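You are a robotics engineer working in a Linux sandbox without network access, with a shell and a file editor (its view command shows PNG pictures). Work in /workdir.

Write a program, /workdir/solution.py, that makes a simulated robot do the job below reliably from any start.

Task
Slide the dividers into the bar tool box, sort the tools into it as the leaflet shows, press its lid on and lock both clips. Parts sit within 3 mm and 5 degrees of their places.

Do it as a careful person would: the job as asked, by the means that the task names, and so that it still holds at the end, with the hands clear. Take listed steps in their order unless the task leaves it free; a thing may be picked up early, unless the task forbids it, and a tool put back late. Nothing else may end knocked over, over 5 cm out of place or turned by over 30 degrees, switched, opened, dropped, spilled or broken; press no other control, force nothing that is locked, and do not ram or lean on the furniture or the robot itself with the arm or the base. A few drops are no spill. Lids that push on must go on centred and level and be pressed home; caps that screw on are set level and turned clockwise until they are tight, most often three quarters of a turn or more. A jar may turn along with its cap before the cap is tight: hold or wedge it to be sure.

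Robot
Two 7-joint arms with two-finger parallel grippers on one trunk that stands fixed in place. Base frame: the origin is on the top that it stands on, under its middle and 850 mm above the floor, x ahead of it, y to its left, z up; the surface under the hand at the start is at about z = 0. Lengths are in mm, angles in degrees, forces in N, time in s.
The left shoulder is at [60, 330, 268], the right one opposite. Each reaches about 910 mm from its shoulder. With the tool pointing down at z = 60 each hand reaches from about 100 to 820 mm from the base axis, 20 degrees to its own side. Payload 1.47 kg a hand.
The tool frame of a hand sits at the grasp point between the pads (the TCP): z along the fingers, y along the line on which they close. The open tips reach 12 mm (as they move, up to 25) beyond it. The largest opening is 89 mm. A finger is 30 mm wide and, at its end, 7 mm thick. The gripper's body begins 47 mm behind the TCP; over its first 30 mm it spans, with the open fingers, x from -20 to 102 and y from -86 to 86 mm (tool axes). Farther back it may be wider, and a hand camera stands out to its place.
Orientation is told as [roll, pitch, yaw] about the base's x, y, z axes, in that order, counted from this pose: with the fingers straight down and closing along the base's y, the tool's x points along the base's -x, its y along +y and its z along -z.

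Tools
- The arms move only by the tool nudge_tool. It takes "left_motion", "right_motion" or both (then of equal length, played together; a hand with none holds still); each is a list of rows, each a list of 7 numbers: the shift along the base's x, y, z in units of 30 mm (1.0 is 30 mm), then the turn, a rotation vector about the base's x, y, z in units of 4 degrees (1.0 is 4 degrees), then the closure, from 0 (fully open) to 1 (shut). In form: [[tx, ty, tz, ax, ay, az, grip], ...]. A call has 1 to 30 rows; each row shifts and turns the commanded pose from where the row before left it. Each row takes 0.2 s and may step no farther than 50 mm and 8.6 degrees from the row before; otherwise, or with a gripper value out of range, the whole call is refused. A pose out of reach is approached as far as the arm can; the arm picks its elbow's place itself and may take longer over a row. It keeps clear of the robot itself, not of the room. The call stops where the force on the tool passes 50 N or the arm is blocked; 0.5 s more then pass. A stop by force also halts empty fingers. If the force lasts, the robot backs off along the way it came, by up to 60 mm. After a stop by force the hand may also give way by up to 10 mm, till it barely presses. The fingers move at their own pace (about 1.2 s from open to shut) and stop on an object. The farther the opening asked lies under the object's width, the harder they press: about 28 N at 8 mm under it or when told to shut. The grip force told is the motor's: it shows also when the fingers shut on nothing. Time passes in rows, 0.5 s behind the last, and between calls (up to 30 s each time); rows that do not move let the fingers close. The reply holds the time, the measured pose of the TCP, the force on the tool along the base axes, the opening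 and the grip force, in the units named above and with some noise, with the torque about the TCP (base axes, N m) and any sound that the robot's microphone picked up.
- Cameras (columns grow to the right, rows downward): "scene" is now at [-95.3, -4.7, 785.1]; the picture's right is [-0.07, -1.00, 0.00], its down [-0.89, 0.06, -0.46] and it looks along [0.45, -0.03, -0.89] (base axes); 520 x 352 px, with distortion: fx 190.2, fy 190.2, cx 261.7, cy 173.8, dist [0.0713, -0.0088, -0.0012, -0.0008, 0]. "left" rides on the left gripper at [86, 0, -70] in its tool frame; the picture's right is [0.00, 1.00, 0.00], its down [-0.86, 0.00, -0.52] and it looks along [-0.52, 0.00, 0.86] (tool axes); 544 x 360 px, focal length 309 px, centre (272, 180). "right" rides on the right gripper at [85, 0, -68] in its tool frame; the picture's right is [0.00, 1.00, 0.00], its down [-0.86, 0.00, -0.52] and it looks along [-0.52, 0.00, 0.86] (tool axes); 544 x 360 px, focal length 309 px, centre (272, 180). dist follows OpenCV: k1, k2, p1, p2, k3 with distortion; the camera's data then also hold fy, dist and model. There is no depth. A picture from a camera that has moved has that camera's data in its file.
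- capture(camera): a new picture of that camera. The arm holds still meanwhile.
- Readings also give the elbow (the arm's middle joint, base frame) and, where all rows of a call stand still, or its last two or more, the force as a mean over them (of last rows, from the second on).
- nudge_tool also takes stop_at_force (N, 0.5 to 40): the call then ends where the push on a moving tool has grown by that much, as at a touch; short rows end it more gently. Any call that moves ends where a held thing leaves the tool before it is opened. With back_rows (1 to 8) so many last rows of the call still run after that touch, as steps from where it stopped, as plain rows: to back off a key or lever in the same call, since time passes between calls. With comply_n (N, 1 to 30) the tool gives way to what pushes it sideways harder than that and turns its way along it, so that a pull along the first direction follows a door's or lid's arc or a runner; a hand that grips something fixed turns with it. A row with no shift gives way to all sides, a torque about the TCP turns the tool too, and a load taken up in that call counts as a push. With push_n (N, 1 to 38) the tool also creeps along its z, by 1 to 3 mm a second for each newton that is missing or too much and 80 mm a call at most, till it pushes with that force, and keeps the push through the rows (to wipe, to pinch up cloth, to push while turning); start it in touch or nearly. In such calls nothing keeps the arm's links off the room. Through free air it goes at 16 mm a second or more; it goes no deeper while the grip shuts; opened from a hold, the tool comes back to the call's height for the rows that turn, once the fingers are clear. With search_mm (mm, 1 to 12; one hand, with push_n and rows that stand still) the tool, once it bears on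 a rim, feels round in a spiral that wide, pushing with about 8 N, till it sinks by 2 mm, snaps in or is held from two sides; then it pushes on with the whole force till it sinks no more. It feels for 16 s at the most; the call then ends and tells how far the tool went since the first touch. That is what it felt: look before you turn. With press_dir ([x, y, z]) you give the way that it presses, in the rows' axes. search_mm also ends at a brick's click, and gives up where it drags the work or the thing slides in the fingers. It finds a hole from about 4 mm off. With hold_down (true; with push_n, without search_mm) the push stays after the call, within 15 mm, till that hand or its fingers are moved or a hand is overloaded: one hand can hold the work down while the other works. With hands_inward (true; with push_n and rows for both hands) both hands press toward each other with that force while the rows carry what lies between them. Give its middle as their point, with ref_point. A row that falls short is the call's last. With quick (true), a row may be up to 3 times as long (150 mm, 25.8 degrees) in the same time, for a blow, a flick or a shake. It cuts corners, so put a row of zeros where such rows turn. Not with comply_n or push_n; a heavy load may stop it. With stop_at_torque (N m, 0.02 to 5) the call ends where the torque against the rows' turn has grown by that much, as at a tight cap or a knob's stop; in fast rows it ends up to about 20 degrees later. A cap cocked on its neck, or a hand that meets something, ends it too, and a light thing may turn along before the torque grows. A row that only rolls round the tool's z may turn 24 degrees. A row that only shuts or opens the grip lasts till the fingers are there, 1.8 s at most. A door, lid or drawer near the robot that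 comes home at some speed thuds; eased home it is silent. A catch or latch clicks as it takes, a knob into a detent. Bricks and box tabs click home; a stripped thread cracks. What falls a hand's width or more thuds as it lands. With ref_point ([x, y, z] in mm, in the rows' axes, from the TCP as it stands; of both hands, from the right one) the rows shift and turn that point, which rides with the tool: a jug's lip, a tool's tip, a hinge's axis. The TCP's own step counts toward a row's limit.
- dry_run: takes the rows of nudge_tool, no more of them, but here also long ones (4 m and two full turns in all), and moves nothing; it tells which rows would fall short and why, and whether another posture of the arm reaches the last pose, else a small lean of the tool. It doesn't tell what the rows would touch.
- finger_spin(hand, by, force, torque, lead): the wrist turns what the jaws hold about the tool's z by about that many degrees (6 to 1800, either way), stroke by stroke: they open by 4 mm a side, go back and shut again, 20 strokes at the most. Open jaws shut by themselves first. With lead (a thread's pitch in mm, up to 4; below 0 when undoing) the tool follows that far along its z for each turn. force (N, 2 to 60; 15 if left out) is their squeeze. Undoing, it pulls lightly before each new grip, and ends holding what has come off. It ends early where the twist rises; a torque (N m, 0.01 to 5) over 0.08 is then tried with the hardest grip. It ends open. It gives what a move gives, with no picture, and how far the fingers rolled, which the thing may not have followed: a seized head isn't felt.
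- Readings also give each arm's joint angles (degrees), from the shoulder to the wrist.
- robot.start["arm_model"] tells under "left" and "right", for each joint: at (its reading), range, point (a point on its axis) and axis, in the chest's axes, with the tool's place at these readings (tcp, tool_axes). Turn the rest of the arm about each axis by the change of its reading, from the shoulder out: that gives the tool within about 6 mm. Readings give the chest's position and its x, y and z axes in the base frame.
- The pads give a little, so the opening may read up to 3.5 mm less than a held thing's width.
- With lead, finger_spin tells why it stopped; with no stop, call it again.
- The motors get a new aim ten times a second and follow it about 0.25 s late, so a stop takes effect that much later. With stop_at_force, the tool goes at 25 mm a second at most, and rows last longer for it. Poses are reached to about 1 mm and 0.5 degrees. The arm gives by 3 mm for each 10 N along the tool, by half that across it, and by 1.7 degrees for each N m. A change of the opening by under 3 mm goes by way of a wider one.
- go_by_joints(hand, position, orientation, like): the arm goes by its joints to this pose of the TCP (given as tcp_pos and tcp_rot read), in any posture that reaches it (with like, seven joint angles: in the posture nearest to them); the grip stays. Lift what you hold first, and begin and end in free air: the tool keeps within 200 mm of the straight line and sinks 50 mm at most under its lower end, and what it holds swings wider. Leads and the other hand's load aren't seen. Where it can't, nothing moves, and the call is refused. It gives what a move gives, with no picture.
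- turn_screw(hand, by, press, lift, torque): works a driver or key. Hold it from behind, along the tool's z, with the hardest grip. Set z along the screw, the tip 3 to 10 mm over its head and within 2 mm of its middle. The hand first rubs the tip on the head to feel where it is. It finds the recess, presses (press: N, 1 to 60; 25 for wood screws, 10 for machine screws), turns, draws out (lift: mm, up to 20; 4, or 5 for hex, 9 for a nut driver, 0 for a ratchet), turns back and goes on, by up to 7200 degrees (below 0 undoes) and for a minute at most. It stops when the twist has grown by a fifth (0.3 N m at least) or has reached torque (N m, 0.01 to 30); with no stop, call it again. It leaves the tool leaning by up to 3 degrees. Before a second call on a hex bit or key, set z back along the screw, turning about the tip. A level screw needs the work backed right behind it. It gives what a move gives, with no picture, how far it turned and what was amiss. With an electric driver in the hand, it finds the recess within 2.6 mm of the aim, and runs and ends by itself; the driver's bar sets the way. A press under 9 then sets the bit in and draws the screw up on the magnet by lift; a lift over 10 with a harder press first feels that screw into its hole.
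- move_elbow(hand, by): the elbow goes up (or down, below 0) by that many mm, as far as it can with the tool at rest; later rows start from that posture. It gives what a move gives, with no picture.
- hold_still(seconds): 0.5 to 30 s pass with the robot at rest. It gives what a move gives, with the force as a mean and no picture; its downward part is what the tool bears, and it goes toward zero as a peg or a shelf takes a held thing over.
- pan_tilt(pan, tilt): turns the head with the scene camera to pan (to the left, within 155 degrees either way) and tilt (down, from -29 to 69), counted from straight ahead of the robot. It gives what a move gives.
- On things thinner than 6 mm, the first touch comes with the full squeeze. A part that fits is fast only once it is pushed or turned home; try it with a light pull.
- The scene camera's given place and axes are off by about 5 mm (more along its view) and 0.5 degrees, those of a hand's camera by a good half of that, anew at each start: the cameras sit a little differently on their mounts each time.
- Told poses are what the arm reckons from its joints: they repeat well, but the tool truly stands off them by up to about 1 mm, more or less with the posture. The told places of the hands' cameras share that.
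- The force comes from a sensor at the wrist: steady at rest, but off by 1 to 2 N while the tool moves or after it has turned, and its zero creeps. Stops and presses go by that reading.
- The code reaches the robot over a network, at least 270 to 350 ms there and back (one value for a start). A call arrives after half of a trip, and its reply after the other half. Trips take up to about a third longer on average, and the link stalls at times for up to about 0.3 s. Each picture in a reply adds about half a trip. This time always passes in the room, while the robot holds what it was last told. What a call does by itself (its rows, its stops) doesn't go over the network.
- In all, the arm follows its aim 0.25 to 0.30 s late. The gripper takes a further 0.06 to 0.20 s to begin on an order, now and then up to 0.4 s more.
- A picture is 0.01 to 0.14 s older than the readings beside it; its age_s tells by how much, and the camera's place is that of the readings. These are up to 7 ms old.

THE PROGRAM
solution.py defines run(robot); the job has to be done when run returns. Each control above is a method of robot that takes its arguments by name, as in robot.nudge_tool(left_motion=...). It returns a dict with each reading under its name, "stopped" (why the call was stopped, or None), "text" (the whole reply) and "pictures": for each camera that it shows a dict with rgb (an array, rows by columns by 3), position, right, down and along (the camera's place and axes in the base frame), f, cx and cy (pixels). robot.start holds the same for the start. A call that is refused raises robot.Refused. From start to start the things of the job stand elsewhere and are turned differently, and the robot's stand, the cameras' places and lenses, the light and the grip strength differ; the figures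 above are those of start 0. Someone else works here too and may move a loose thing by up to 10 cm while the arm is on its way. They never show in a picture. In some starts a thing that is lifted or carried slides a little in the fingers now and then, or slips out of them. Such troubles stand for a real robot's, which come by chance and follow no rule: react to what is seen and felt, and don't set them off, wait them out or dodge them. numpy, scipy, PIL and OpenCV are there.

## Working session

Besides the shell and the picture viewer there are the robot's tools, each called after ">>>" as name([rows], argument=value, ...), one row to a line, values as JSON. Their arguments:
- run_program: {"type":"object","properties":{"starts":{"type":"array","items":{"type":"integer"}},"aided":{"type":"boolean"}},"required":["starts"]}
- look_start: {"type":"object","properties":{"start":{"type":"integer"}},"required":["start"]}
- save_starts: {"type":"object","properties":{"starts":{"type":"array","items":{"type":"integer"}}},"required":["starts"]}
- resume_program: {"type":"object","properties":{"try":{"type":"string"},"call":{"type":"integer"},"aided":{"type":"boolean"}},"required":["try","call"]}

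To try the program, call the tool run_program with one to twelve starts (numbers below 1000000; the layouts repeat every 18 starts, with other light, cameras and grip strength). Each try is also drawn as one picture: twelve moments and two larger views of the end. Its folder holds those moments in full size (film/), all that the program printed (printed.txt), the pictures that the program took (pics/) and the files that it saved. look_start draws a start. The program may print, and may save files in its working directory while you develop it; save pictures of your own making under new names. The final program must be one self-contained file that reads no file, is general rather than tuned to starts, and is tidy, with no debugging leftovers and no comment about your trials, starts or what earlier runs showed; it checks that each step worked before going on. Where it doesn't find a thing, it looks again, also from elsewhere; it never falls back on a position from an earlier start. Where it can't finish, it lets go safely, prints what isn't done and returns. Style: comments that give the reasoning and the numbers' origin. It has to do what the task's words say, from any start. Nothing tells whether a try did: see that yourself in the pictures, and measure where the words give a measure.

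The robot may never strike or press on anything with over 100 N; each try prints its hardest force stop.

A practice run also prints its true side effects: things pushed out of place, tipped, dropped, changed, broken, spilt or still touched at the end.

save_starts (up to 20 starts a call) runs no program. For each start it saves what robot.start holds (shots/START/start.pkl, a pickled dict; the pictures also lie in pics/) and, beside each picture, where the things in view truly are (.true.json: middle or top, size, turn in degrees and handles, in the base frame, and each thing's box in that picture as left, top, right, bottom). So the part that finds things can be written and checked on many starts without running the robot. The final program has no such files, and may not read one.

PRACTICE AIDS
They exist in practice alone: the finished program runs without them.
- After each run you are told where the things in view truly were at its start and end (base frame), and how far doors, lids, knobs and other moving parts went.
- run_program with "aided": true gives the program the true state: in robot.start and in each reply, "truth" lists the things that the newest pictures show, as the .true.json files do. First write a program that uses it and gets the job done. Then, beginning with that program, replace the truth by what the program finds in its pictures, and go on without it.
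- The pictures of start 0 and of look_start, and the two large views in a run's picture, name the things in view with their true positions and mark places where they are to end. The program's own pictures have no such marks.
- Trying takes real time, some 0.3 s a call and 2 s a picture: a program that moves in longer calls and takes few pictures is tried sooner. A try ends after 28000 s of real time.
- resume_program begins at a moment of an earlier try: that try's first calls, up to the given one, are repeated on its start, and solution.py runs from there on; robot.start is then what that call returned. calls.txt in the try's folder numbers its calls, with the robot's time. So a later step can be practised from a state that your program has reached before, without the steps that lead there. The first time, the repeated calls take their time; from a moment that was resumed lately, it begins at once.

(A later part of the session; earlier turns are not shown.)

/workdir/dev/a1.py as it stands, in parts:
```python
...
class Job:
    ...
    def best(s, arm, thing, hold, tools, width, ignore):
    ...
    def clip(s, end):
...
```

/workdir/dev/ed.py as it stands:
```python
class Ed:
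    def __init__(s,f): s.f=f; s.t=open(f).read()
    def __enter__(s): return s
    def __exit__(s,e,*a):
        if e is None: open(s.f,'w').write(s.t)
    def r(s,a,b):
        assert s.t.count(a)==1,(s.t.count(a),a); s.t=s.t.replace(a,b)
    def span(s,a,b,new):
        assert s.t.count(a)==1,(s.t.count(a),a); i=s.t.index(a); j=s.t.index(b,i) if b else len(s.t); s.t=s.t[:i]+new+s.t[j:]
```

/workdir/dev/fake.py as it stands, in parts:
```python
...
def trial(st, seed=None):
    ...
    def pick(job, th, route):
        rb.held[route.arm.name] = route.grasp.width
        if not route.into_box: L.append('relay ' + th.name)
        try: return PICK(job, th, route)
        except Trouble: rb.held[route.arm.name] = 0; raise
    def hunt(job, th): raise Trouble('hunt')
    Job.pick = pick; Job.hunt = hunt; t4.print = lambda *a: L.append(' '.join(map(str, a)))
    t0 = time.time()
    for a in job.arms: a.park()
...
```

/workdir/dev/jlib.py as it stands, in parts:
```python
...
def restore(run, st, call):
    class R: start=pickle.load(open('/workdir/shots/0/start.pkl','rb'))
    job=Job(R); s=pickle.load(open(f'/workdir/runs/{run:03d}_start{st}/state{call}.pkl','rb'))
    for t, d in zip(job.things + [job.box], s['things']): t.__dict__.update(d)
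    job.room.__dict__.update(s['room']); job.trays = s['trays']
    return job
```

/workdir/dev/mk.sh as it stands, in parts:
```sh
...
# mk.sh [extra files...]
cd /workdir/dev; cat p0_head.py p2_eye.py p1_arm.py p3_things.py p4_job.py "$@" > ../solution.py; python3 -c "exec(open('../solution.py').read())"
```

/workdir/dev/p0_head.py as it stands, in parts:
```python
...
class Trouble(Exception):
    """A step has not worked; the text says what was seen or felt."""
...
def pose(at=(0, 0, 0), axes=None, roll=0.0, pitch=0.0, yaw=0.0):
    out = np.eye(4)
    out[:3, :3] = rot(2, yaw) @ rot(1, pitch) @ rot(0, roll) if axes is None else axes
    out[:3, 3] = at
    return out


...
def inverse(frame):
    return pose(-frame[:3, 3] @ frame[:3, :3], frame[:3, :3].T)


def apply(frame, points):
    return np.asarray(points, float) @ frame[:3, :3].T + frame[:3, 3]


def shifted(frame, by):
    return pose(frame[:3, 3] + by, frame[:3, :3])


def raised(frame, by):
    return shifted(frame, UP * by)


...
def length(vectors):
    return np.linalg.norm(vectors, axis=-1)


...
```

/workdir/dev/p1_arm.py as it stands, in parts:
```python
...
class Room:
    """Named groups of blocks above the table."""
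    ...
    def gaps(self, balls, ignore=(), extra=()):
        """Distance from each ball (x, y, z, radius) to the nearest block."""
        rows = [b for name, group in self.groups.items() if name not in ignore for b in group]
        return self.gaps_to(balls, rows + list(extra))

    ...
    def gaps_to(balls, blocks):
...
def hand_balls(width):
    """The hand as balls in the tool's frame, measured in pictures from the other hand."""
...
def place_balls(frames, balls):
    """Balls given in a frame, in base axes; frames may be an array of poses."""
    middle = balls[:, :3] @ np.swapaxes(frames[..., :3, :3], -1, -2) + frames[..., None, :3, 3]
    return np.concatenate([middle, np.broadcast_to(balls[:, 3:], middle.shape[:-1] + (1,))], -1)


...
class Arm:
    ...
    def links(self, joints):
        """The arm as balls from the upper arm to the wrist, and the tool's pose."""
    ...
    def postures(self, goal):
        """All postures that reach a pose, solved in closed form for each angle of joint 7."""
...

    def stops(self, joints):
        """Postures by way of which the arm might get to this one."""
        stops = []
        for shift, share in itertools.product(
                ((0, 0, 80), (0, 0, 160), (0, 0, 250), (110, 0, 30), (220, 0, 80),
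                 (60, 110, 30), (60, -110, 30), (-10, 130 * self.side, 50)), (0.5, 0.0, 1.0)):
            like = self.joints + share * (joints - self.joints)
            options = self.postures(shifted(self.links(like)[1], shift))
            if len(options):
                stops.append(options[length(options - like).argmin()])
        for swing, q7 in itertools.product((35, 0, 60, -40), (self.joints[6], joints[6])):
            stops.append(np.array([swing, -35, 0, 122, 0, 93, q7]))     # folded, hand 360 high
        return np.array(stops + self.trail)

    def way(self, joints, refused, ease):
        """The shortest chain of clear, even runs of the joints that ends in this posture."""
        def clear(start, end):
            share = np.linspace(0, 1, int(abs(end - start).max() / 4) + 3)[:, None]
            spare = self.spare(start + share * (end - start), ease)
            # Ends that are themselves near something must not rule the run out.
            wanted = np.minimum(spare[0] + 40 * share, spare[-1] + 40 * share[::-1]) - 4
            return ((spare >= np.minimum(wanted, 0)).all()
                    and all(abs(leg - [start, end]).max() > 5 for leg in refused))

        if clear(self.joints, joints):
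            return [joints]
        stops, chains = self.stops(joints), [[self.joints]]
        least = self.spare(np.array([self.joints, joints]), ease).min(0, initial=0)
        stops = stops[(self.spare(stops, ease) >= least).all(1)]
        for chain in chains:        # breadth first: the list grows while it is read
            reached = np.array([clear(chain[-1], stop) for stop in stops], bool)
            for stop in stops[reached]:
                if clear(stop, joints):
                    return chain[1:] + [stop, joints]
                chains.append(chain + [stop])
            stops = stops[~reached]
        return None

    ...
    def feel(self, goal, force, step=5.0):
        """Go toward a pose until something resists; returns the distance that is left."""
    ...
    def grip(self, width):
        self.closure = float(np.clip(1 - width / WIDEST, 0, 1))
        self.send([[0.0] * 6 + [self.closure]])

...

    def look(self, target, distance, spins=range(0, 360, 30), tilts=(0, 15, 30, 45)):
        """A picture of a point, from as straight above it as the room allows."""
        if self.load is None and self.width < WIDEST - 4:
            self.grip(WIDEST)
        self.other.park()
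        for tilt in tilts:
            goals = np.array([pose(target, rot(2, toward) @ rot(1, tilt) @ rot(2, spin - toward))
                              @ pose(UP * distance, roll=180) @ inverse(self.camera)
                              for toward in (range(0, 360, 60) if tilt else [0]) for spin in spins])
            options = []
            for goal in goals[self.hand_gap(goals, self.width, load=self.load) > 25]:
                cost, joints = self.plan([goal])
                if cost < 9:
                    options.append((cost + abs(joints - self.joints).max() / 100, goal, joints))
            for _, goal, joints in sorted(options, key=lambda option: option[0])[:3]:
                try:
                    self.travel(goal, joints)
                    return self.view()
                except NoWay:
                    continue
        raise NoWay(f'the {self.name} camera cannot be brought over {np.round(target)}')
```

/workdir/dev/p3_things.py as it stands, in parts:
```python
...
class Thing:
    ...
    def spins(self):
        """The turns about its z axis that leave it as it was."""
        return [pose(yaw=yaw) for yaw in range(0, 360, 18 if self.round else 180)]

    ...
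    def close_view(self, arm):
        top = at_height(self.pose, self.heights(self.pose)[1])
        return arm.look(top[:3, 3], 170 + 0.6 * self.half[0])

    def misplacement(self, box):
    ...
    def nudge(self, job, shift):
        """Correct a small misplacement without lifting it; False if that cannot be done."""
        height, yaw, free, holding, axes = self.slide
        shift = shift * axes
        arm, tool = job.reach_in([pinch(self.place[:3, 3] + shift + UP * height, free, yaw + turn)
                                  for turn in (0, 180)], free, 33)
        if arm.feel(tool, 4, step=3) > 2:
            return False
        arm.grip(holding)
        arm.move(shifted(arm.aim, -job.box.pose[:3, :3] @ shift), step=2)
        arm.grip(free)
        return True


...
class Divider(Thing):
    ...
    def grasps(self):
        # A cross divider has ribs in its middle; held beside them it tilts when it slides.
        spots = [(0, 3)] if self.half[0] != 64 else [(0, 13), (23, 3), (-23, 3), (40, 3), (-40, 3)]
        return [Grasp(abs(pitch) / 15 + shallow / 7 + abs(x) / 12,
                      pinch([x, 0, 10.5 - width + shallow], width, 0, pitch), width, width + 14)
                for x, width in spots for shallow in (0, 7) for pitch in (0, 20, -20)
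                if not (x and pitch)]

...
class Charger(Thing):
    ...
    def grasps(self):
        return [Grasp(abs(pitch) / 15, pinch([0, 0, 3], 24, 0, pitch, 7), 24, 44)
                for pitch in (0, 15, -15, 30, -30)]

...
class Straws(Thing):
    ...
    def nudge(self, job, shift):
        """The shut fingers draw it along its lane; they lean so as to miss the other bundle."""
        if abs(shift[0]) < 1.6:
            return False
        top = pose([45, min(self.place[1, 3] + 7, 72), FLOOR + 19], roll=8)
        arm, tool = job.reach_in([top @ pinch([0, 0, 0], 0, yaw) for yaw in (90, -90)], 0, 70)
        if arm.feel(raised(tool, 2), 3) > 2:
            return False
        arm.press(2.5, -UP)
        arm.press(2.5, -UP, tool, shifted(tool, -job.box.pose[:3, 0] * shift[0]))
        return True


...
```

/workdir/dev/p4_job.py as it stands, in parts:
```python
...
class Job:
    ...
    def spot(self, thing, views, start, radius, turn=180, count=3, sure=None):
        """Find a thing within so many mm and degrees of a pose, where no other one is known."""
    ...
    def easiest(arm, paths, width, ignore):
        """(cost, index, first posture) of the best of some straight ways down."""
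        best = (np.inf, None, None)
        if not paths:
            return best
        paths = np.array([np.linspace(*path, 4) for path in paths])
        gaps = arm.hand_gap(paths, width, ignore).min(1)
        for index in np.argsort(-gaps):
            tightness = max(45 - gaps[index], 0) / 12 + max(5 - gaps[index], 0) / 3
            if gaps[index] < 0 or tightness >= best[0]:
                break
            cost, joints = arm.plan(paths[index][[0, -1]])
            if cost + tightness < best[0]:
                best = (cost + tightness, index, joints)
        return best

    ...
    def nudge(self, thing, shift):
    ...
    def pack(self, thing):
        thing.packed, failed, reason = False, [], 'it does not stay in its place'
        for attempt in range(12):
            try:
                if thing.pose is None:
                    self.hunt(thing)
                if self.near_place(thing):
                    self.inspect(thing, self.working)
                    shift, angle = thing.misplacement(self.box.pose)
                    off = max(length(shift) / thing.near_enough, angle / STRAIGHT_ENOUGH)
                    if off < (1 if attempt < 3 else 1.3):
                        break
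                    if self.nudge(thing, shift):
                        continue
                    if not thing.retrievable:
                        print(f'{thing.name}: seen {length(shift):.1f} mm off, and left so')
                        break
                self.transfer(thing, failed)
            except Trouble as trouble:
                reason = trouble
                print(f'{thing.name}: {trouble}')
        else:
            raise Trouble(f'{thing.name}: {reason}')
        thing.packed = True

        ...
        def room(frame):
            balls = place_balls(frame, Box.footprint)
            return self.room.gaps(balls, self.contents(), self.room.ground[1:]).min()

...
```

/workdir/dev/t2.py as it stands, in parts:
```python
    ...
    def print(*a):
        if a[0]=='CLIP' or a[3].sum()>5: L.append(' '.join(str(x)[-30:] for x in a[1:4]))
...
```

```bash
cd /workdir/dev; ./sum.py 34 | cut -c1-600; echo; uniq /tmp/jit1.txt | grep '|' | cut -c1-330 | head -50
```

```text
== 1 {stok}{lon#45[1,0,0]}{lef#71[0,1,0]}{rig#92[-1,0,0]}{sho#113[1,0,0]}{cha#134[-1,0,0]}
   sticker roll#153|I0.88[-8.5 1.2 0 ] 0.0 t([-8,1,0],0,0)|!NoWay the left arm fell short|I0.88[-0.8 -0.5 0 ] 0.0 t([0,-1,0],0,0)
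{cup#188[0,0,0]}{cup#207[1,0,0]}
   cup 3#227|I0.96[-0.1 1.1 0 ] 0.0 t([0,1,0],0,0)|NOTE room [22.2 21.  0. ] [0. 0. 0.]

   whisk#261|L11.8|I0.88[-7.3 -0.3 0 ] 0.3 t([-7,-1,0],90,0)|I0.87[ 1.2 -1. 0 ] 0.6 t([2,-1,0],90,0)
{whi#299[-1,-1,0]}{bla#334[1,1,0]}{cha#355[-1,-1,0]}
   sticker roll#357|I0.94[-0.9 -0.9 0 ] 0.0 t([0,-1,0],0,0)
{cup#359[0,1,0]}{whi#361[2,-1,0]}
   lid#363|L8.1|I0.87[ 0. 0. -0.] 0.0 t([0,0,0],0,0)

   right clip#385|CLIP True left 2.3 1 [0. 0.]

   left clip#412|CLIP True right 13.5 1 [ 0. -12.]|VERDICT {} [-0.0, -0.0]|real 1496 cpu 45
== 3 {stok}{lon#45[-1,0,0]}{lef#71[0,1,0]}{rig#93[-1,1,0]}
   short#114|L49.2|I0.86[ 0. -0.5 0 ] 0.3 t([1,0,0],0,0)
{cha#147[-2,-1,0]}
   sticker roll#171|I0.96[-9. -3.5 0 ] 0.0 t([-8,-3,0],0,0)|L7.4|I0.98[-8.5 -3.1 0 ] 0.0 t([-8,-3,0],0,0)|L22.3|!Trouble it was not where it had been seen|I0.96[-8.5 -3.2 0 ] 0.0 t([-8,-3,0],0,0)|I0.95[ 0.1 -0.3 0 ] 0.0 t([1,0,0],0,0)
{cup#225[-1,0,0]}{cup#244[0,-2,0]}
   cup 3#269|REF x12|!NoWay the right arm finds no clear way to [192. 67. 13|I1.00[ 0.2 -0.3 0 ] 0.0 t([0,0,0],0,0)

   whisk#306|L9.7|I0.88[ 7.8 -0.6 0 ] 0.3 t([5,0,0],90,1)|I0.88[ 0.1 0.4 0 ] 0.2 t([0,1,0],90,0)

   white straws#340|!NoWay no hand can get at the white straws x24|!Trouble white straws: no hand can get at the white str|VERDICT {'white straws': ([-19, 101, 2], 0, -15), 'black straws': ([-19, 122, 2], 0, -15), 'lid': ([28, 332, -73], 0, -15)} [150.0, 150.0]|real 1050 cpu 51
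== 5 {stok}{lon#46[-1,0,0]}{lef#71[0,1,0]}{rig#96[1,-1,0]}{sho#122[2,0,0]}
   charger#143|L8.1|I0.95[ 0.6 -0.4 0 ] 0.0 t([0,0,0],0,0)
{sti#164[-1,1,0]}{cup#200[0,0,0]}{cup#224[0,0,0]}{cup#244[-1,0,0]}
   whisk#268|L15.1|I0.89[ 1.2 5.8 0 ] 2.5 t([2,6,0],90,-2)|I0.90[-3.7 0.5 0 ] 0.0 t([-4,1,0],90,0)|L30.0|!NoWay no hand can get at the whisk x2|I0.90[-3.6 0.5 0 ] 0.0 t([-4,1,0],90,0)|I0.90[ 1.7 0.7 0 ] 0.0 t([1,1,0],90,0)
{whi#330[-1,0,0]}{bla#351[1,2,0]}{cha#372[0,0,0]}
   sticker roll#374|I0.98[-0.4 0.2 0 ] 0.0 t([0,0,0],0,0)
{cup#376[-1,1,0]}{whi#378[1,1,0]}
   lid#380|L13.5|I0.89[ 0. 0. -0.] 0.0 t([0,0,0],0,0)

   right clip#402|CLIP True right 2.5 1 [0. 0.]

   left clip#431|CLIP True left 2.6 -1 [0. 0.]|VERDICT {} [-0.0, -0.0]|real 1463 cpu 49
== 8 {stok}
   long#47|L9.0|I0.88[0. 0.6 5. ] 0.2 t([-1,0,0],0,0)|L9.9|I0.87[0  0.7 0 ] 0.1 t([0,0,0],0,0)
{lef#84[0,-1,0]}{rig#105[-1,0,0]}{sho#126[-1,0,0]}
   charger#154|I0.90[ 1.7 -1.8 0 ] 0.1 t([1,-3,0],0,0)|L21.3|I0.92[ 1.4 -1.9 0 ] 0.4 t([1,-3,0],0,0)|L20.8|!Trouble it was not where it had been seen|I0.90[ 1.6 -1.6 0 ] 0.6 t([2,-2,0],0,0)|I0.92[ 0.1 -0.9 0 ] 0.0 t([0,0,0],0,0)
{sti#206[-1,1,0]}{cup#237[-1,-1,0]}
   cup 2#265|I1.00[ 2.5 -2.4 0 ] 0.0 t([2,-1,0],0,0)|I1.00[ 0.1 -1.7 0 ] 0.0 t([0,-2,0],0,0)
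{cup#300[0,0,0]}
   whisk#338|L11.9|I0.86[-3.7 -0.1 0 ] 1.4 t([-4,0,0],90,-1)|I0.85[-1.6 0.6 0 ] 0.6 t([-2,0,0],90,-1)
{whi#371[-2,-2,0]}{bla#398[-1,-2,0]}{cha#433[0,-2,0]}
   sticker roll#435|I0.97[-1.6 0.1 0 ] 0.0 t([-1,0,0],0,0)
{cup#437[0,-2,0]}{whi#439[-2,0,0]}
   lid#441|L8.0|I0.91[ 0. 0. -0.] 0.0 t([0,0,0],0,0)

   right clip#465|CLIP True right 3.9 -1 [0. 0.]|!NoWay the right arm finds no clear way to [161. 80. 15|CLIP True right 4.1 -1 [0. 0.]|!NoWay the right arm finds no clear way to [162. 78. 15|CLIP True right 4.7 -1 [ 0. -12.]

   left clip#519|CLIP True right 2.7 1 [0. 0.]|VERDICT {} [-0.0, -0.0]|real 1751 cpu 57
== 9 {stok}{lon#44[0,0,0]}{lef#71[2,0,0]}{rig#92[0,0,0]}{sho#117[-1,0,0]}{cha#138[0,0,0]}
   sticker roll#163|RELAY x2|REF x4|I0.87[-5.7 -0.5 0 ] 0.0 t([-5,-1,0],0,0)|I0.91[ 0.9 0.5 0 ] 0.0 t([1,0,0],0,0)
{cup#219[-1,0,0]}
   cup 2#243|!Trouble it was not where it had been seen|I0.99[-1.5 1. 0 ] 0.0 t([-1,1,0],0,0)
{cup#284[1,1,0]}
   whisk#303|L10.9|I0.86[-6.1 1.1 0 ] 2.9 t([-7,1,0],90,-3)|I0.86[ 1.7 -1.6 0 ] 0.5 t([2,-2,0],90,-1)|I0.85[ 0.5 -0.1 0 ] 0.5 t([0,0,0],90,0)
{whi#351[-2,1,0]}{bla#376[0,1,0]}{cha#397[0,1,0]}
   sticker roll#399|I0.98[ 0.9 0.2 0 ] 0.0 t([2,0,0],0,0)
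{cup#401[1,2,0]}{whi#403[0,0,0]}
   lid#405|L8.2|I0.91[ 0. 0. -0.] 0.0 t([0,0,0],0,-1)

   right clip#427|CLIP True left 3.1 1 [0. 0.]

   left clip#453|CLIP True left 2.3 -1 [0. 0.]|VERDICT {'white straws': ([-3, 1, 0], 0, 0)} [-0.0, -0.0]|real 1498 cpu 57
== 10 {stok}{lon#45[0,0,0]}{lef#71[1,-1,0]}{rig#93[0,0,0]}{sho#119[-1,-1,0]}{cha#140[-1,-1,0]}{sti#164[-1,-1,0]}{cup#194[-1,-1,0]}{cup#213[1,-1,0]}{cup#237[-2,0,0]}
   whisk#266|L11.0|I0.90[ 4.2 -2.7 0 ] 2.6 t([4,-3,0],90,2)|I0.90[-1.2 -1. 0 ] 0.8 t([-1,-1,0],90,1)
{whi#300[1,1,0]}{bla#325[0,1,0]}{cha#347[0,0,0]}
   sticker roll#349|I0.98[-1.4 -0.3 0 ] 0.0 t([-1,0,0],0,0)

   cup 3#351|I1.00[-2.2 0.2 0 ] 0.0 t([-2,1,0],0,0)|I1.00[-0.5 -1.4 0 ] 0.0 t([0,0,0],0,0)
{whi#364[-1,0,0]}
   lid#366|L8.1|I0.93[ 0. 0. -0.] 0.0 t([0,0,0],0,0)

   right clip#388|CLIP True right 5.6 -1 [ 0 -25.]|!NoWay the right arm finds no clear way to [ 148. -107.|CLIP True right 5.9 -1 [ 0. -12.]

   left clip#430|CLIP True right 4.5 1 [ 0. 12.]|VERDICT {} [-0.0, -0.0]|real 1536 cpu 55
== 13 {stok}{lon#46[-1,0,0]}{lef#72[0,0,0]}{rig#94[0,1,0]}{sho#115[0,0,0]}{cha#136[0,-1,0]}{sti#155[0,0,0]}{cup#189[0,0,0]}{cup#208[1,0,0]}{cup#233[0,0,0]}
   whisk#255|L11.0|I0.84[-3. -2.8 0 ] 0.8 t([-3,-2,0],90,-1)|I0.90[-4.  2.4 0 ] 0.0 t([-3,1,0],90,0)|I0.89[ 0.8 -1. 0 ] 1.4 t([1,0,0],90,-1)

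   white straws#299|I0.83[ 3.4 -1.2 0 ] 2.5 t([4,0,0],0,0)|I0.87[ 1.4 -0.3 0 ] 1.4 t([2,0,0],0,0)

   black straws#334|RELAY|I0.84[ 2.7 1. 0 ] 0.8 t([3,1,0],0,0)|I0.87[ 0.6 1.7 0 ] 0.2 t([1,1,0],0,0)
{cha#376[0,-1,0]}
   sticker roll#378|I0.96[ 0.8 0.3 0 ] 0.0 t([2,0,0],0,0)
{cup#380[1,-1,0]}{whi#382[1,-2,0]}
   lid#384|L8.1|I0.87[ 0. 0. -0.] 0.0 t([0,0,0],0,0)

   right clip#406|CLIP True right 2.6 1 [0. 0.]

   left clip#435|CLIP True left 2.6 -1 [0. 0.]|VERDICT {} [-0.0, -0.0]|real 1472 cpu 46
== 15 {stok}{lon#46[1,0,0]}{lef#73[1,0,0]}{rig#95[1,0,0]}{sho#116[0,0,0]}{cha#137[0,0,0]}{sti#158[-1,0,0]}{cup#194[0,0,0]}
   cup 2#219|I1.00[-2. -0.5 0. ] 0.0 t([-2,0,0],0,0)|I1.00[0.3 0.7 0. ] 0.0 t([0,1,0],0,0)
{cup#254[-1,0,0]}
   whisk#273|L11.2|I0.88[ 0.2 -1.4 0. ] 1.6 t([0,-1,0],90,-2)
{whi#299[-2,0,0]}{bla#325[-1,1,0]}{cha#346[0,0,0]}
   sticker roll#348|I0.91[-0.5 -0.3 0 ] 0.0 t([0,0,0],0,0)
{cup#350[0,1,0]}{whi#352[0,-1,0]}
   lid#354|L7.8|I0.75[ 0. 0. -0.] 0.0 t([0,0,0],0,0)

   right clip#376|CLIP True right 2.4 1 [0. 0.]

   left clip#406|CLIP True left 2.7 -1 [0. 0.]|VERDICT {} [-0.0, -0.0]|real 1317 cpu 44

2 21s calls 339 ref 0 views 10 | relay sticker roll
3 19s calls 312 ref 0 views 10 | white straws: no hand can get at the white straws x12 | !!!white straws: no hand can get at the white straws[ 271. -368.]
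5 27s calls 340 ref 0 views 10 | relay sticker roll | white straws: no hand can get at the white straws x12 | !!!white straws: no hand can get at the white straws[ 369. -397.] | relay black straws
7 21s calls 278 ref 0 views 10 | right clip: the left arm finds no clear way to [231. 533. 409.] | !!!the left arm finds no clear way to [231. 533. 409.] x2 | left clip: the left arm finds no clear way to [231. 533. 409.] | !!!{'right clip': 0, 'left clip': 180}
8 27s calls 312 ref 0 views 10 | relay charger | right clip: the right arm finds no clear way to [151.  80. 153.]
9 244s calls 282 ref 0 views 10 | sticker roll: the right camera cannot be brought over [  8. 132.  40.] x12 | !!!sticker roll: the right camera cannot be brought over [  8. 132.  40.][  8. 132.]
10 28s calls 300 ref 12 views 10 | relay charger | sticker roll: the left camera cannot be brought over [551. 162.  40.] x12 | !!!sticker roll: the left camera cannot be brought over [551. 162.  40.][551. 162.] | right clip: the right arm finds no clear way to [ 146. -112.  147.]
11 25s calls 313 ref 0 views 10 | white straws: no hand can get at the white straws x12 | !!!white straws: no hand can get at the white straws[ 269. -267.]
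14 23s calls 319 ref 0 views 10 | room [32.  0.] 20
16 19s calls 297 ref 0 views 10 | room [22.6 22.6] -20 | left clip: the right arm finds no clear way to [118.  49. 147.]
1 18s calls 313 ref 0 views 10 | room [ 22.6 -22.6] -20
2 30s calls 343 ref 0 views 10 | relay sticker roll
4 20s calls 335 ref 0 views 10 | relay black straws
5 19s calls 327 ref 0 views 10 | relay charger | white straws: no hand can get at the white straws x12 | !!!white straws: no hand can get at the white straws[ 389. -386.]
6 15s calls 313 ref 0 views 10 | relay charger
7 24s calls 277 ref 0 views 10 | right clip: the left arm finds no clear way to [231. 533. 409.] | !!!the left arm finds no clear way to [231. 533. 409.] x2 | left clip: the left arm finds no clear way to [231. 533. 409.] | !!!{'right clip': 0, 'left clip': 180}
8 21s calls 316 ref 0 views 10 | relay sticker roll | right clip: the right arm finds no clear way to [151.  80. 153.]
9 15s calls 314 ref 0 views 10 | relay sticker roll
10 21s calls 280 ref 0 views 10 | relay charger | sticker roll: the right camera cannot be brought over [591. 152.  40.] x12 | !!!sticker roll: the right camera cannot be brought over [591. 152.  40.][591. 152.] | right clip: the right arm finds no clear way to [ 146. -112.  147.]
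13 20s calls 360 ref 0 views 10 | relay charger | relay sticker roll | relay black straws
14 24s calls 335 ref 0 views 10 | room [32.  0.] 20 | white straws: no hand can get at the white straws x12 | !!!white straws: no hand can get at the white straws[ 320. -315.]
16 24s calls 317 ref 0 views 10 | room [32.  0.] -20
17 18s calls 314 ref 0 views 10 | black straws: no hand can get at the black straws x12 | !!!black straws: no hand can get at the black straws[ 474. -203.]
1 23s calls 313 ref 0 views 10 | room [32.  0.] -20
5 17s calls 317 ref 0 views 10 | relay sticker roll
7 21s calls 265 ref 0 views 10 | relay charger | charger: the left arm finds no clear way to [603. 252. 165.] | charger: hunt x11 | !!!charger: hunt | right clip: the left arm finds no clear way to [231. 533. 409.] | !!!the left arm finds no clear way to [231. 533. 409.] x2 | left clip: the left arm finds no clear way to [231. 5
8 17s calls 314 ref 0 views 10 | relay sticker roll | right clip: the right arm finds no clear way to [151.  80. 153.]
9 18s calls 321 ref 0 views 10 | relay sticker roll x2 | sticker roll: the left arm finds no clear way to [ -9. 149. 151.]
10 17s calls 293 ref 0 views 10 | right clip: the right arm finds no clear way to [ 146. -112.  147.]
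13 17s calls 320 ref 0 views 10 | relay sticker roll
14 19s calls 323 ref 0 views 10 | room [32.  0.] 20
16 21s calls 311 ref 0 views 10 | room [32.  0.] -20
17 14s calls 314 ref 0 views 10 | black straws: no hand can get at the black straws x12 | !!!black straws: no hand can get at the black straws[ 464. -195.]
```

```bash
cd /workdir/dev; cat jlib.py; ls ../runs/034_start3/ | head -30; cat > /tmp/f2.py <<'E'
import sys; sys.path.insert(0,'/workdir/dev')
from jlib import *
E

```

```text
from vlib import *
for f in ('p3_things','p4_job'): exec(compile(open(f'/workdir/dev/{f}.py').read(), f, 'exec'))
import vlib
def sview(s, mount=None):
    h = hand_balls(s['w'])[:-6]
    if s.get('load') is not None: h = np.vstack([h, s['load']])
    return View(dict(s, rgb=rgb(s)), s['mount'] if mount is None else mount, place_balls(s['pose'], h))
def tbox(s):
    t = [t for t in s['truth'] if t['name']=='bar tool box']
    return pose([*t[0]['centre'][:2],0], yaw=t[0]['yaw']) if t else None
def restore(run, st, call):
    class R: start=pickle.load(open('/workdir/shots/0/start.pkl','rb'))
    job=Job(R); s=pickle.load(open(f'/workdir/runs/{run:03d}_start{st}/state{call}.pkl','rb'))
    for t, d in zip(job.things + [job.box], s['things']): t.__dict__.update(d)
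    job.room.__dict__.update(s['room']); job.trays = s['trays']
    return job
calls.txt
film
film.png
log.txt
pics
printed.txt
shots.pks
solution.py
state114.pkl
state147.pkl
state171.pkl
state225.pkl
state244.pkl
state269.pkl
state306.pkl
state340.pkl
state45.pkl
state71.pkl
state93.pkl
```

View /workdir/runs/034_start3/film.png

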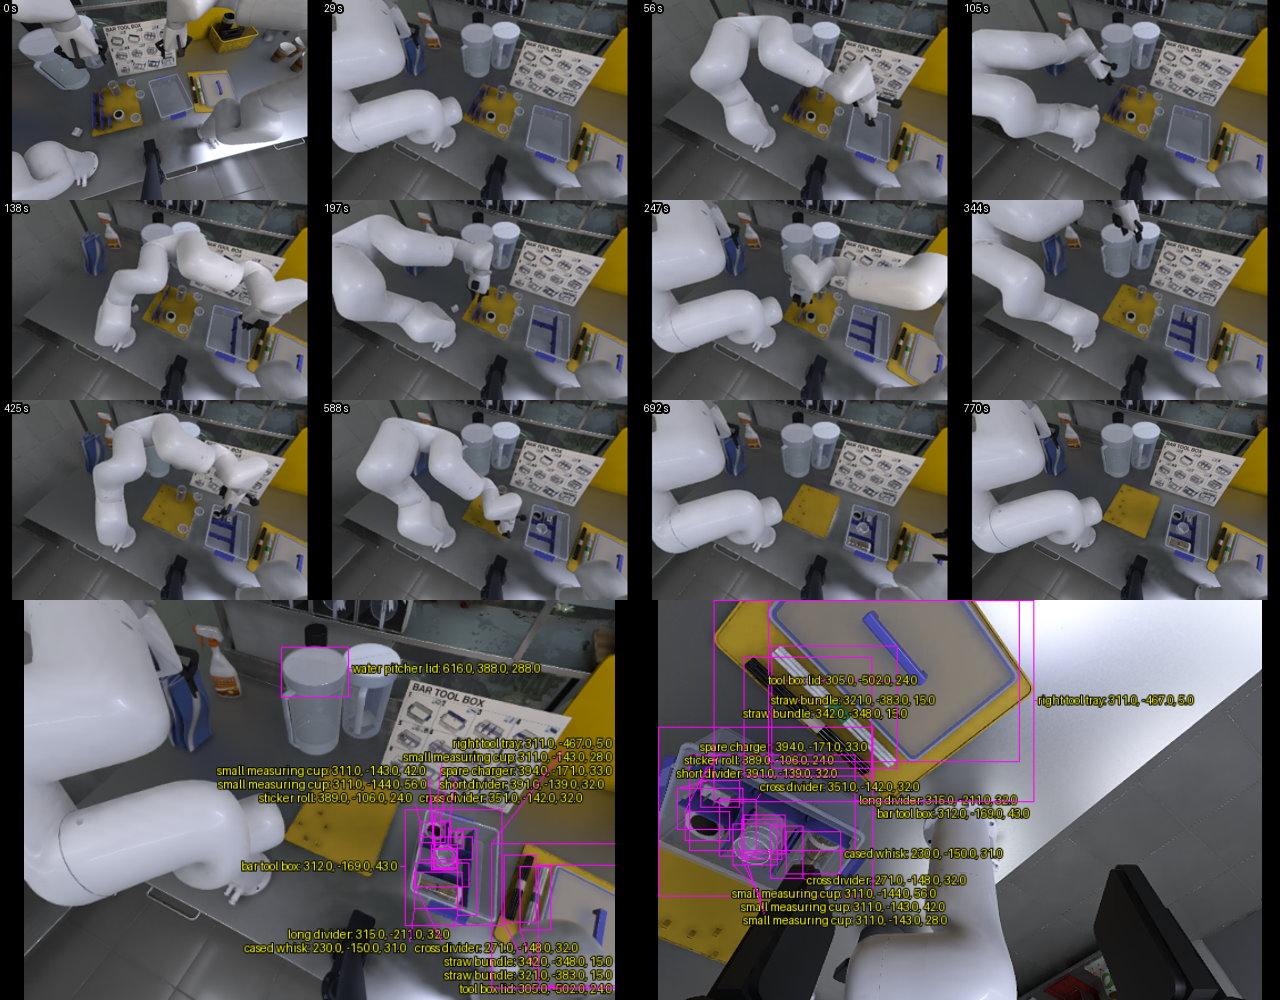

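```bash
cd /workdir/dev; grep -n "SPOT white\|SPOT lid\|SPOT black" ../runs/034_start3/log.txt | uniq | head -5; cat > /tmp/f2.py <<'E'
import sys,glob; sys.path.insert(0,'/workdir/dev')
from jlib import *
for st,call in ((3,340),(1,299),(5,330),(8,371),(9,351),(10,300),(13,299),(15,299)):
    job=restore(34,st,call); th=job.things[10]; arm=job.arms[1]
    print(st,[apply(inverse(th.pose),t.pose[:3,3]).round(1) for t in job.things[11:]])
    for g in th.grasps()[:1]:
        for s in th.spins():
            T=th.pose@s@g.frame; B=place_balls(T,hand_balls(g.opening))
            print('  ',{n:round(float(Room.gaps_to(B,b).min()),1) for n,b in job.room.groups.items() if Room.gaps_to(B,b).min()<15})
E
python3 /tmp/f2.py
```

```text
28:SPOT lid True 0.89 0.52 0.50 [ 307. -501.   24.] err [1.8 1.2 0. ] 0.3
51:SPOT white straws True 0.53 0.26 0.24 0.19 [ 321. -386.   15.] err [ 0.3 -2.6  0. ] 0.3
52:SPOT black straws True 0.60 0.32 0.25 0.24 [ 342. -341.   15.] err [0.1 6.7 0. ] -1.9
53:SPOT lid True 0.80 0.47 0.47 0.30 [ 308. -498.   24.] err [2.9 4.4 0. ] 0.3
475:SPOT white straws True 0.81 [ 322. -382.   15.] err [1.4 0.7 0. ] -0.0
3 [array([12.2, 47.5,  0. ]), array([   7.6, -112.5,    9. ])]
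   {'lid': -5.0, 'white straws': 3.5, 'black straws': 9.0}
   {'lid': -5.0, 'white straws': 3.5, 'black straws': 14.9}
1 [array([ 49.8, 195.3,  -6. ]), array([   5.6, -119.3,    9. ])]
   {'lid': -0.3, 'white straws': 3.5}
   {'lid': -0.3, 'white straws': 3.5}
5 [array([14.2, 41. ,  0. ]), array([   5.6, -120.6,    9. ])]
   {'lid': 0.2, 'white straws': 3.5, 'black straws': 3.5}
   {'lid': 0.0, 'white straws': 3.5, 'black straws': 9.0}
8 [array([14. , 43.8,  0. ]), array([   6. , -119.1,    9. ])]
   {'lid': -0.3, 'white straws': 3.5, 'black straws': 7.9}
   {'lid': -0.3, 'white straws': 3.5, 'black straws': 8.7}
9 [array([14.3, 41. ,  0. ]), array([   7.6, -119.6,    9. ])]
   {'lid': -0.3, 'white straws': 3.5, 'black straws': 3.5}
   {'lid': -0.1, 'white straws': 3.5, 'black straws': 9.0}
10 [array([13.4, 42.3,  0. ]), array([   6.9, -119.9,    9. ])]
   {'lid': -0.0, 'white straws': 3.5, 'black straws': 2.9}
   {'lid': -0.2, 'white straws': 3.5, 'black straws': 12.5}
13 [array([13.6, 43.6,  0. ]), array([   6.6, -120.3,    9. ])]
   {'lid': -0.0, 'box': 13.4, 'white straws': 3.5, 'black straws': 7.9}
   {'lid': -0.0, 'white straws': 3.5, 'black straws': 8.3}
15 [array([14.3, 43.8,  0. ]), array([   5.8, -119.2,    9. ])]
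   {'lid': -0.2, 'white straws': 3.5, 'black straws': 7.7}
   {'lid': -0.3, 'white straws': 3.5, 'black straws': 8.9}
```

```bash
cd /workdir/runs; for d in 02[3-9]_* 03*_*; do n=$(grep -c STEP $d/log.txt 2>/dev/null); s=$(grep -h "^[a-z].*slipped out" $d/log.txt 2>/dev/null| cut -d: -f1 | tr '\n' ','); m=$(grep -h "^[a-z].*not where\|NOTE box moved\|^[a-z].*closed to" $d/log.txt 2>/dev/null| cut -d: -f1 | cut -c1-14| uniq | tr '\n' ','); [ "$n" -gt 8 ] 2>/dev/null && echo -n "$d[$s|$m] "; done; echo; cd ../dev; ./lg 34 3 176 215 | head -50
```

```text
024_start0[|lid,] 024_start10[|] 025_start0[|charger,sticker roll,] 025_start10[|] 025_start7[|] 025_start9[sticker roll,lid,|charger,] 032_start1[|NOTE box moved,] 032_start14[|NOTE box moved,] 032_start16[|NOTE box moved,] 032_start7[|NOTE box moved,] 033_start10[|] 033_start11[|] 033_start14[|] 033_start16[cup 3,|] 033_start9[|] 034_start1[|] 034_start10[|] 034_start13[|] 034_start15[|] 034_start3[|sticker roll,] 034_start5[|] 034_start8[|charger,] 034_start9[|cup 2,] 
#176 go_by r [300.9,117.4,129] [-0.1,31.1,-30.2] F[0.1,0.7,0.6] w=88.8/0.1 q[40,19,11,113,32,58,-119]
SPOT sticker roll True 0.99 [273. 137. 26.] err [3.1 0.3 0. ] -90
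CHOOSE sticker roll right 0.1 grasp 0 16.7 
#178 r d=[0,0,0] [300.8,118.3,128.9] [-0.2,31.1,-30.2] F[-0.2,0.6,0.3] w=28/0.1
#179 go_by r [272.7,125.9,222.4] [-12.6,9.6,-69.6] F[0,0.1,0.5] w=28/0.1 q[51,10,8,106,15,69,-59]
#180 go_by r [253.5,143.3,169] [0,0.2,-107.8] F[0.1,-0.2,0] w=28/0 q[57,11,12,113,-3,55,-2]
#181 r d=[-0.1,0.4,-71.6] [253.1,143.8,97.8] [0,-0.2,-108.4] F[0.5,0.2,0.5] w=28/0
STILL sticker roll True 0.96
#183 r {f4} d=[0.3,-0.1,-42.4] [253.8,143.9,54.9] [0,-0.2,-107.9] F[-0.1,-0.2,0] w=28/0
#184 r d=[0,0,0] [253.8,143.9,55.3] [0,-0.2,-107.9] F[-0.5,0,0.2] w=16.5/22.7
#185 r d=[0,0,14] [253,143.9,69.4] [0,-0.2,-107.9] F[-0.4,0,-0.7] w=16.5/23.6
#186 r d=[0,0,99.9] [253.2,144,169.9] [0,-0.1,-107.9] F[0,-0.1,-0.5] w=16.5/23.3
#187 go_by r [376.3,-106.8,169.1] [0.1,0.1,-86.4] F[0.1,0.1,-0.6] w=16.5/23 q[36,-12,-1,140,0,52,-58] INHAND[2,-1,0] tilt 0/0
#189 r d=[0.4,0.7,-35.8] [377.4,-105.4,132.8] [-0.2,-0.1,-86.9] F[-0.2,-0.1,-0.7] w=16.5/23.1 INHAND[2,-1,-1] tilt 0/0
#190 r {f3} d=[-0.7,-0.7,-82.5] [377.4,-105.3,53.1] [0.3,-0.1,-86.5] F[-0.4,-0.3,0.8] w=16.5/22.5 INHAND[1,-1,0] tilt 0/0 FORCE
left 3
#191 r d=[0,0,0] [377.4,-105.3,53] [0.3,-0.1,-86.5] F[-0.2,-0.1,0.4] w=21.5/0.1
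#192 r d=[0,0,121.9] [376.8,-106,175.9] [0.3,0.1,-86.4] F[0.2,-0.3,0] w=21.5/0
#193 r d=[0,0,0] [376.8,-105.5,175.4] [0.2,0,-86.4] F[-0.1,0.1,0.1] w=88.5/0
#194 go_by r [314.3,-205.1,215.1] [0.1,31.4,-86.6] F[-0.1,0,-0.1] w=88.5/0.1 q[14,-42,-10,159,28,64,-100]
SPOT box True 0.86 [ 313. -168. 0.] err [ 1. 2. -43.] -0.5
INSPECT sticker roll 0.96 0.96 0.96 0.96 [-9. -3.5 -0. ] 0 true ([-8, -3, 0], 0, 0)
#196 r d=[0,0,0] [314.5,-205,215.3] [0,31.3,-86.6] F[-0.1,0.1,0] w=0/17.4
#197 go_by r [399.1,-100.9,160.3] [0.2,0,-86.4] F[-0.5,-0.4,0] w=0/17.3 q[28,-6,6,136,1,50,-60]
#198 r d=[-0.1,0.1,-66.6] [399.7,-100.7,93.5] [-0.1,-0.2,-86.4] F[-0.3,-0.2,0] w=0/17.6
#199 r {f4} d=[-0.7,-0.1,-32.8] [398.8,-101.1,68.1] [-0.2,0.3,-86.5] F[-0.1,-0.3,0.6] w=0/17.5 FORCE
#200 r {f4} d=[0.2,0.3,-7.4] [398.6,-100.9,68.1] [-0.2,0.3,-86.4] F[0.1,0,-0.1] w=0/17 FORCE
left 7.4
#201 r d=[0,0,106.9] [397.5,-101.2,175.1] [0.2,0.1,-86.4] F[-0.3,0.3,-0.3] w=0/17.7
CHOOSE sticker roll left 0 grasp 0 16.7 
#202 go_by r [230.3,-532.9,409.6] [-0.2,0.1,130] F[0.6,0.3,0.1] w=0/17.5 q[-49,-38,-1,120,0,98,1]
#203 go_by l [479,243.5,403.6] [9.5,17.4,156.1] F[-8.4,1.9,-2.6] w=88.8/0 q[4,-20,0,113,16,74,-24]
#204 go_by l [309.9,-130.2,215.6] [-0.2,31.1,93.4] F[-5.6,1,-3] w=88.8/0 q[57,-3,2,133,33,26,-54]
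SPOT box True 0.89 [ 313. -168. 0.] err [ 0.1 0.6 -43. ] -0.2
INSPECT sticker roll 0.98 0.98 0.98 0.98 [-8.5 -3.1 -0. ] 0 true ([-8, -3, 0], 0, 0)
CHOOSE sticker roll left 0 grasp 0 16.7 
#206 l d=[0,0,0] [310,-130.2,215.7] [-0.2,31.1,93.4] F[-5.5,1.1,-2.8] w=28.5/0
#207 go_by l [378.2,-102.5,169.5] [0,0,93.8] F[-6.6,1.4,-1.3] w=28.5/0 q[51,16,3,107,-1,57,-32]
#208 l d=[-0.5,-0,-74.1] [377.1,-102,95] [0,0,93.7] F[-6.8,1.7,-1.6] w=28.5/0
#209 l {f4} d=[0.6,-0.5,-41.6] [377.7,-102.9,75.7] [0.1,0,93.7] F[0,0,0.5] w=28.5/0.1 FORCE
#210 l {f4} d=[-0,0.4,-22.3] [378.2,-103,75.7] [0.1,0,93.7] F[-0.1,0.1,0.8] w=28.5/0.1 FORCE
left 22.3
RAISE Trouble it was not where it had been seen
#211 l d=[0,0,99.3] [377.3,-102.6,175.5] [-0.1,0.1,93.7] F[0.4,0,-0.1] w=28.5/0.1
sticker roll: it was not where it had been seen
#212 l d=[0,0,0] [377.3,-102.5,175] [0,0,93.7] F[0.2,-0.2,-0.2] w=88.8/0.1
#213 go_by l [309.9,-130.3,215.2] [0,31.1,94] F[1,-0.8,-1.7] w=88.8/0 q[47,-3,12,133,34,26,-54]
SPOT box True 0.88 0.24 [ 313. -169. 0.] err [ 0.1 0.4 -43. ] -0.2
INSPECT sticker roll 0.96 0.96 0.96 0.96 [-8.5 -3.2 -0. ] 0 true ([-8, -3, 0], 0, 0)
#215 l d=[0,0,0] [310,-130.6,216] [0,31.1,94] F[0.9,-0.7,-1.7] w=0/19.1
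```

```bash
cd /workdir/runs; grep -l "left the tool\|slipped out" */log.txt */printed.txt 2>/dev/null | tr '\n' ' '; echo; for f in $(grep -l "slipped out" */log.txt); do echo $f; grep -B4 -A0 "RAISE Lost" $f | sed -E "s/ T\[[^]]*\]//" | cut -c1-210 | head -14; done
```

```text
016_start0/log.txt 017_start1/log.txt 017_start12/log.txt 017_start5/log.txt 017_start8/log.txt 023_start9/log.txt 024_start7/log.txt 025_start0/log.txt 025_start9/log.txt 033_start16/log.txt 034_start10/log.txt 
023_start9/log.txt
STILL long divider True 0.67
   #153 nudge r  d=[0.0,0.0,0.0] t=278.7 [357.8,-21.7,64.8] [0.0,0.0,-161.9] F[0.0,-0.1,-0.1] w=2.7/25.0
   #154 nudge r  d=[0.0,0.0,14.0] t=280.1 [357.3,-22.3,78.8] [0.0,0.0,-162.0] F[0.0,0.1,-0.4] w=2.7/25.2 INHAND[2,-1,0] tilt 0/0
   #155 nudge r  d=[0.0,0.0,102.4] t=281.8 [357.2,-22.3,181.3] [0.0,0.1,-162.0] F[0.2,0.1,-0.1] w=0.0/23.2 INHAND[2,0,116] tilt 0/0
RAISE Lost it slipped out of the right hand
--
   #242 nudge r {'stop_at_force': 6} d=[2.4,-0.2,-81.9] t=423.3 [354.5,-21.3,99.6] [-0.4,0.4,-162.4] F[-0.7,0.2,0.9] w=2.7/25.2 INHAND[10,0,-5] tilt 21/1 stopped in row 12 (right hand): FORCE
   #243 nudge r {'stop_at_force': 6} d=[0.8,-0.4,-39.6] t=424.6 [353.5,-21.7,99.3] [-0.2,0.0,-162.6] F[0.0,-0.3,0.9] w=2.7/24.9 INHAND[11,-1,-4] tilt 21/0 stopped in row 3 (right hand): FORCE
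   left 39.3
   #244 nudge r  d=[0.0,0.0,80.7] t=426.9 [353.7,-21.8,176.5] [-0.3,-0.1,-162.5] F[0.1,0.1,-0.1] w=0.0/22.8 INHAND[11,0,73] tilt 21/0 stopped in row 6 (right hand): the held thing left the tool
RAISE Lost it slipped out of the right hand
024_start7/log.txt
   #85 nudge l {'stop_at_force': 4} d=[0.8,-0.3,-41.7] t=167.2 [261.1,-162.0,59.6] [-0.1,0.0,179.1] F[0.4,-0.3,-0.1] w=16.6/0.2
   #86 nudge l  d=[0.0,0.0,0.0] t=168.9 [261.1,-162.1,59.7] [-0.1,0.0,179.1] F[0.1,-0.1,0.1] w=3.0/25.5
   #87 nudge l  d=[0.0,0.0,14.0] t=170.4 [261.2,-161.5,74.2] [-0.1,0.0,179.1] F[0.3,0.0,-0.6] w=3.0/25.3 INHAND[-2,1,-4] tilt 0/0
   #88 nudge l  d=[0.0,0.0,105.8] t=172.1 [260.5,-161.2,179.7] [0.2,0.1,179.0] F[0.0,0.2,-0.1] w=0.0/23.4 INHAND[0,-1,115] tilt 0/0
RAISE Lost it slipped out of the left hand
025_start9/log.txt
   #588 nudge l  d=[0.0,0.0,0.0] t=1061.0 [13.6,185.1,34.0] [0.1,45.1,-143.7] F[0.0,0.3,-0.3] w=57.2/27.3
   #589 nudge l  d=[0.0,0.0,14.0] t=1062.5 [13.3,184.9,48.1] [0.1,45.1,-143.7] F[0.0,0.0,-0.9] w=57.2/26.5 INHAND[-4,0,0] tilt 0/90
   #590 nudge l  d=[0.0,0.0,105.8] t=1064.8 [13.8,185.2,154.6] [-0.3,45.1,-144.0] F[-0.1,0.2,-0.4] w=0.0/23.2 INHAND[-95,-12,80] tilt 0/90 stopped in row 4 (left hand): the held thing left the tool
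   #591 nudge l  d=[0.0,0.0,0.0] t=1066.6 [13.8,185.2,154.4] [-0.3,45.1,-144.0] F[-0.3,0.1,-0.5] w=62.9/0.0
RAISE Lost it slipped out of the left hand
--
   #841 nudge r  d=[0.0,0.0,14.0] t=1521.8 [370.5,-400.7,65.3] [0.0,0.2,178.5] F[-0.2,0.1,-1.2] w=14.0/27.6 INHAND[72,-389,33] tilt 0/0
   #842 nudge r  d=[0.0,0.0,100.2] t=1523.4 [369.1,-400.4,164.8] [0.0,0.1,178.6] F[-0.2,0.0,-1.4] w=14.0/27.8 INHAND[74,-388,133] tilt 0/0
   #843 go_by r  t=1525.8 [387.6,-78.0,166.4] [0.4,0.2,-164.6] F[-0.4,0.3,-0.1] w=0.0/20.1 q[43,-6,-5,134,-1,52,23] INHAND[-52,244,115] tilt 1/0 heard: thud stopped (right hand): the held thing left the tool
   #844 nudge r  d=[0.0,0.0,0.0] t=1527.3 [387.9,-78.9,165.9] [0.4,0.1,-164.7] F[-0.1,0.1,0.0] w=20.0/0.1
RAISE Lost it slipped out of the right hand
033_start16/log.txt
   #278 nudge r  d=[0.0,0.0,0.0] t=566.2 [62.2,89.7,58.9] [0.1,-14.6,-144.0] F[-0.2,0.1,0.1] w=50.8/17.7
   #279 nudge r  d=[0.0,0.0,14.0] t=567.7 [62.5,90.0,73.1] [0.1,-14.6,-144.0] F[0.7,-2.3,5.8] w=48.1/2.1
   #280 nudge r  d=[0.0,0.0,106.8] t=568.8 [61.7,88.7,74.5] [-0.1,-14.5,-144.0] F[0.5,0.5,2.2] w=44.8/1.1 stopped in row 2 (right hand): the held thing left the tool
   #281 nudge r  d=[0.0,0.0,0.0] t=570.3 [61.9,88.4,73.0] [0.0,-14.5,-144.0] F[0.0,-0.2,-0.3] w=54.0/0.0
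RAISE Lost it slipped out of the right hand
```

```bash
cd /workdir/dev; cp p?_*.py bak/; python3 - <<'E'
from ed import Ed
with Ed('p1_arm.py') as e:
    e.span("    def stops(self, joints):","    def way(self",'''    def stops(self, joints, ease):
        """Postures by way of which the arm might get to this one; more of them in a tight spot."""
        stops = []
        shifts = [(0, 0, 80), (0, 0, 160), (0, 0, 250), (110, 0, 30), (220, 0, 80),
                  (60, 110, 30), (60, -110, 30)]
        if ease:
            shifts += itertools.product((-30, 20), (-140, -60, 60, 140), (20, 90))
        for shift, share in itertools.product(shifts, (0.5, 0.0, 1.0)):
            like = self.joints + share * (joints - self.joints)
            options = self.postures(shifted(self.links(like)[1], shift))
            if len(options):
                stops.append(options[length(options - like).argmin()])
        for swing, q7 in itertools.product((35, 0, 60, -40), (self.joints[6], joints[6])):
            stops.append(np.array([swing, -35, 0, 122, 0, 93, q7]))     # folded, hand 360 high
        return np.array(stops + self.trail)

''')
    e.r("stops, chains = self.stops(joints), [[self.joints]]","stops, chains = self.stops(joints, ease), [[self.joints]]")
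    e.r("tilts=(0, 15, 30, 45)):","tilts=(0, 15, 30, 45, 60)):")
with Ed('p4_job.py') as e:
    e.r("""            tightness = max(45 - gaps[index], 0) / 12 + max(5 - gaps[index], 0) / 3
            if gaps[index] < 0 or tightness >= best[0]:
""","""            # As a last resort the hand, which goes down by feel, may brush a neighbour.
            tightness = (np.array([45, 5, 0]) - gaps[index]).clip(0) @ (1 / 12, 1 / 3, 2)
            if gaps[index] < -6 or tightness >= best[0]:
""")
    e.r("""        except NoWay:
            self.working = arm.other
            raise
""","""        except Trouble:
            self.working = arm.other
            raise
""")
    e.r("""                    if self.nudge(thing, shift):
                        continue
""","""                    nudges += 1
                    if nudges % 5 and self.nudge(thing, shift):
                        continue
""")
    e.r("""        thing.packed, failed, reason = False, [], 'it does not stay in its place'
""","""        thing.packed, failed, nudges, reason = False, [], 0, 'it does not stay in its place'
""")
with Ed('p3_things.py') as e:
    e.r("""        if arm.feel(tool, 4, step=3) > 2:
            return False
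        arm.grip(holding)""","""        if arm.feel(tool, 4, step=3) > 2:
            raise Trouble('the fingers did not get down to it')
        arm.grip(holding)""")
    e.r("""        if arm.feel(raised(tool, 2), 3) > 2:
            return False
""","""        if arm.feel(raised(tool, 2), 3) > 2:
            raise Trouble('the fingers did not get down to it')
""")
    e.r("""        return arm.look(top[:3, 3], 170 + 0.6 * self.half[0])
""","""        try:
            return arm.look(top[:3, 3], 170 + 0.6 * self.half[0], tilts=(0, 15, 30))
        except NoWay:
            return arm.look(top[:3, 3], 260)
""")
E
(python3 fake.py jitter 1 3 5 7 8 9 10 | uniq | cut -c1-250 | head -20) & (python3 fake.py jitter 1 11 16 | uniq | cut -c1-250 | head; python3 fake.py jitter 2 5 10 14 17 | uniq | cut -c1-250 | head -20;  python3 fake.py jitter 3 7 17 | uniq | cut -c1-250 | head -20); wait
```

```text
11 15s calls 307 ref 0 views 10
16 19s calls 317 ref 0 views 10 | room [22.6 22.6] -20
5 16s calls 320 ref 0 views 10 | relay charger
10 20s calls 315 ref 0 views 10 | relay charger
14 22s calls 329 ref 0 views 10 | room [32.  0.] 20
17 17s calls 313 ref 0 views 10
3 15s calls 306 ref 0 views 10
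5 24s calls 319 ref 0 views 10 | relay sticker roll
7 20s calls 310 ref 0 views 10
8 19s calls 312 ref 0 views 10 | relay charger | right clip: the right arm finds no clear way to [151.  80. 153.]
9 35s calls 301 ref 0 views 10
10 22s calls 335 ref 12 views 10 | relay charger
7 20s calls 297 ref 0 views 10 | relay charger | charger: the left arm finds no clear way to [603. 252. 165.] | charger: hunt x11 | !!!charger: hunt
17 17s calls 314 ref 0 views 10 | black straws: no hand can get at the black straws x12 | !!!black straws: no hand can get at the black straws[ 464. -195.]
```

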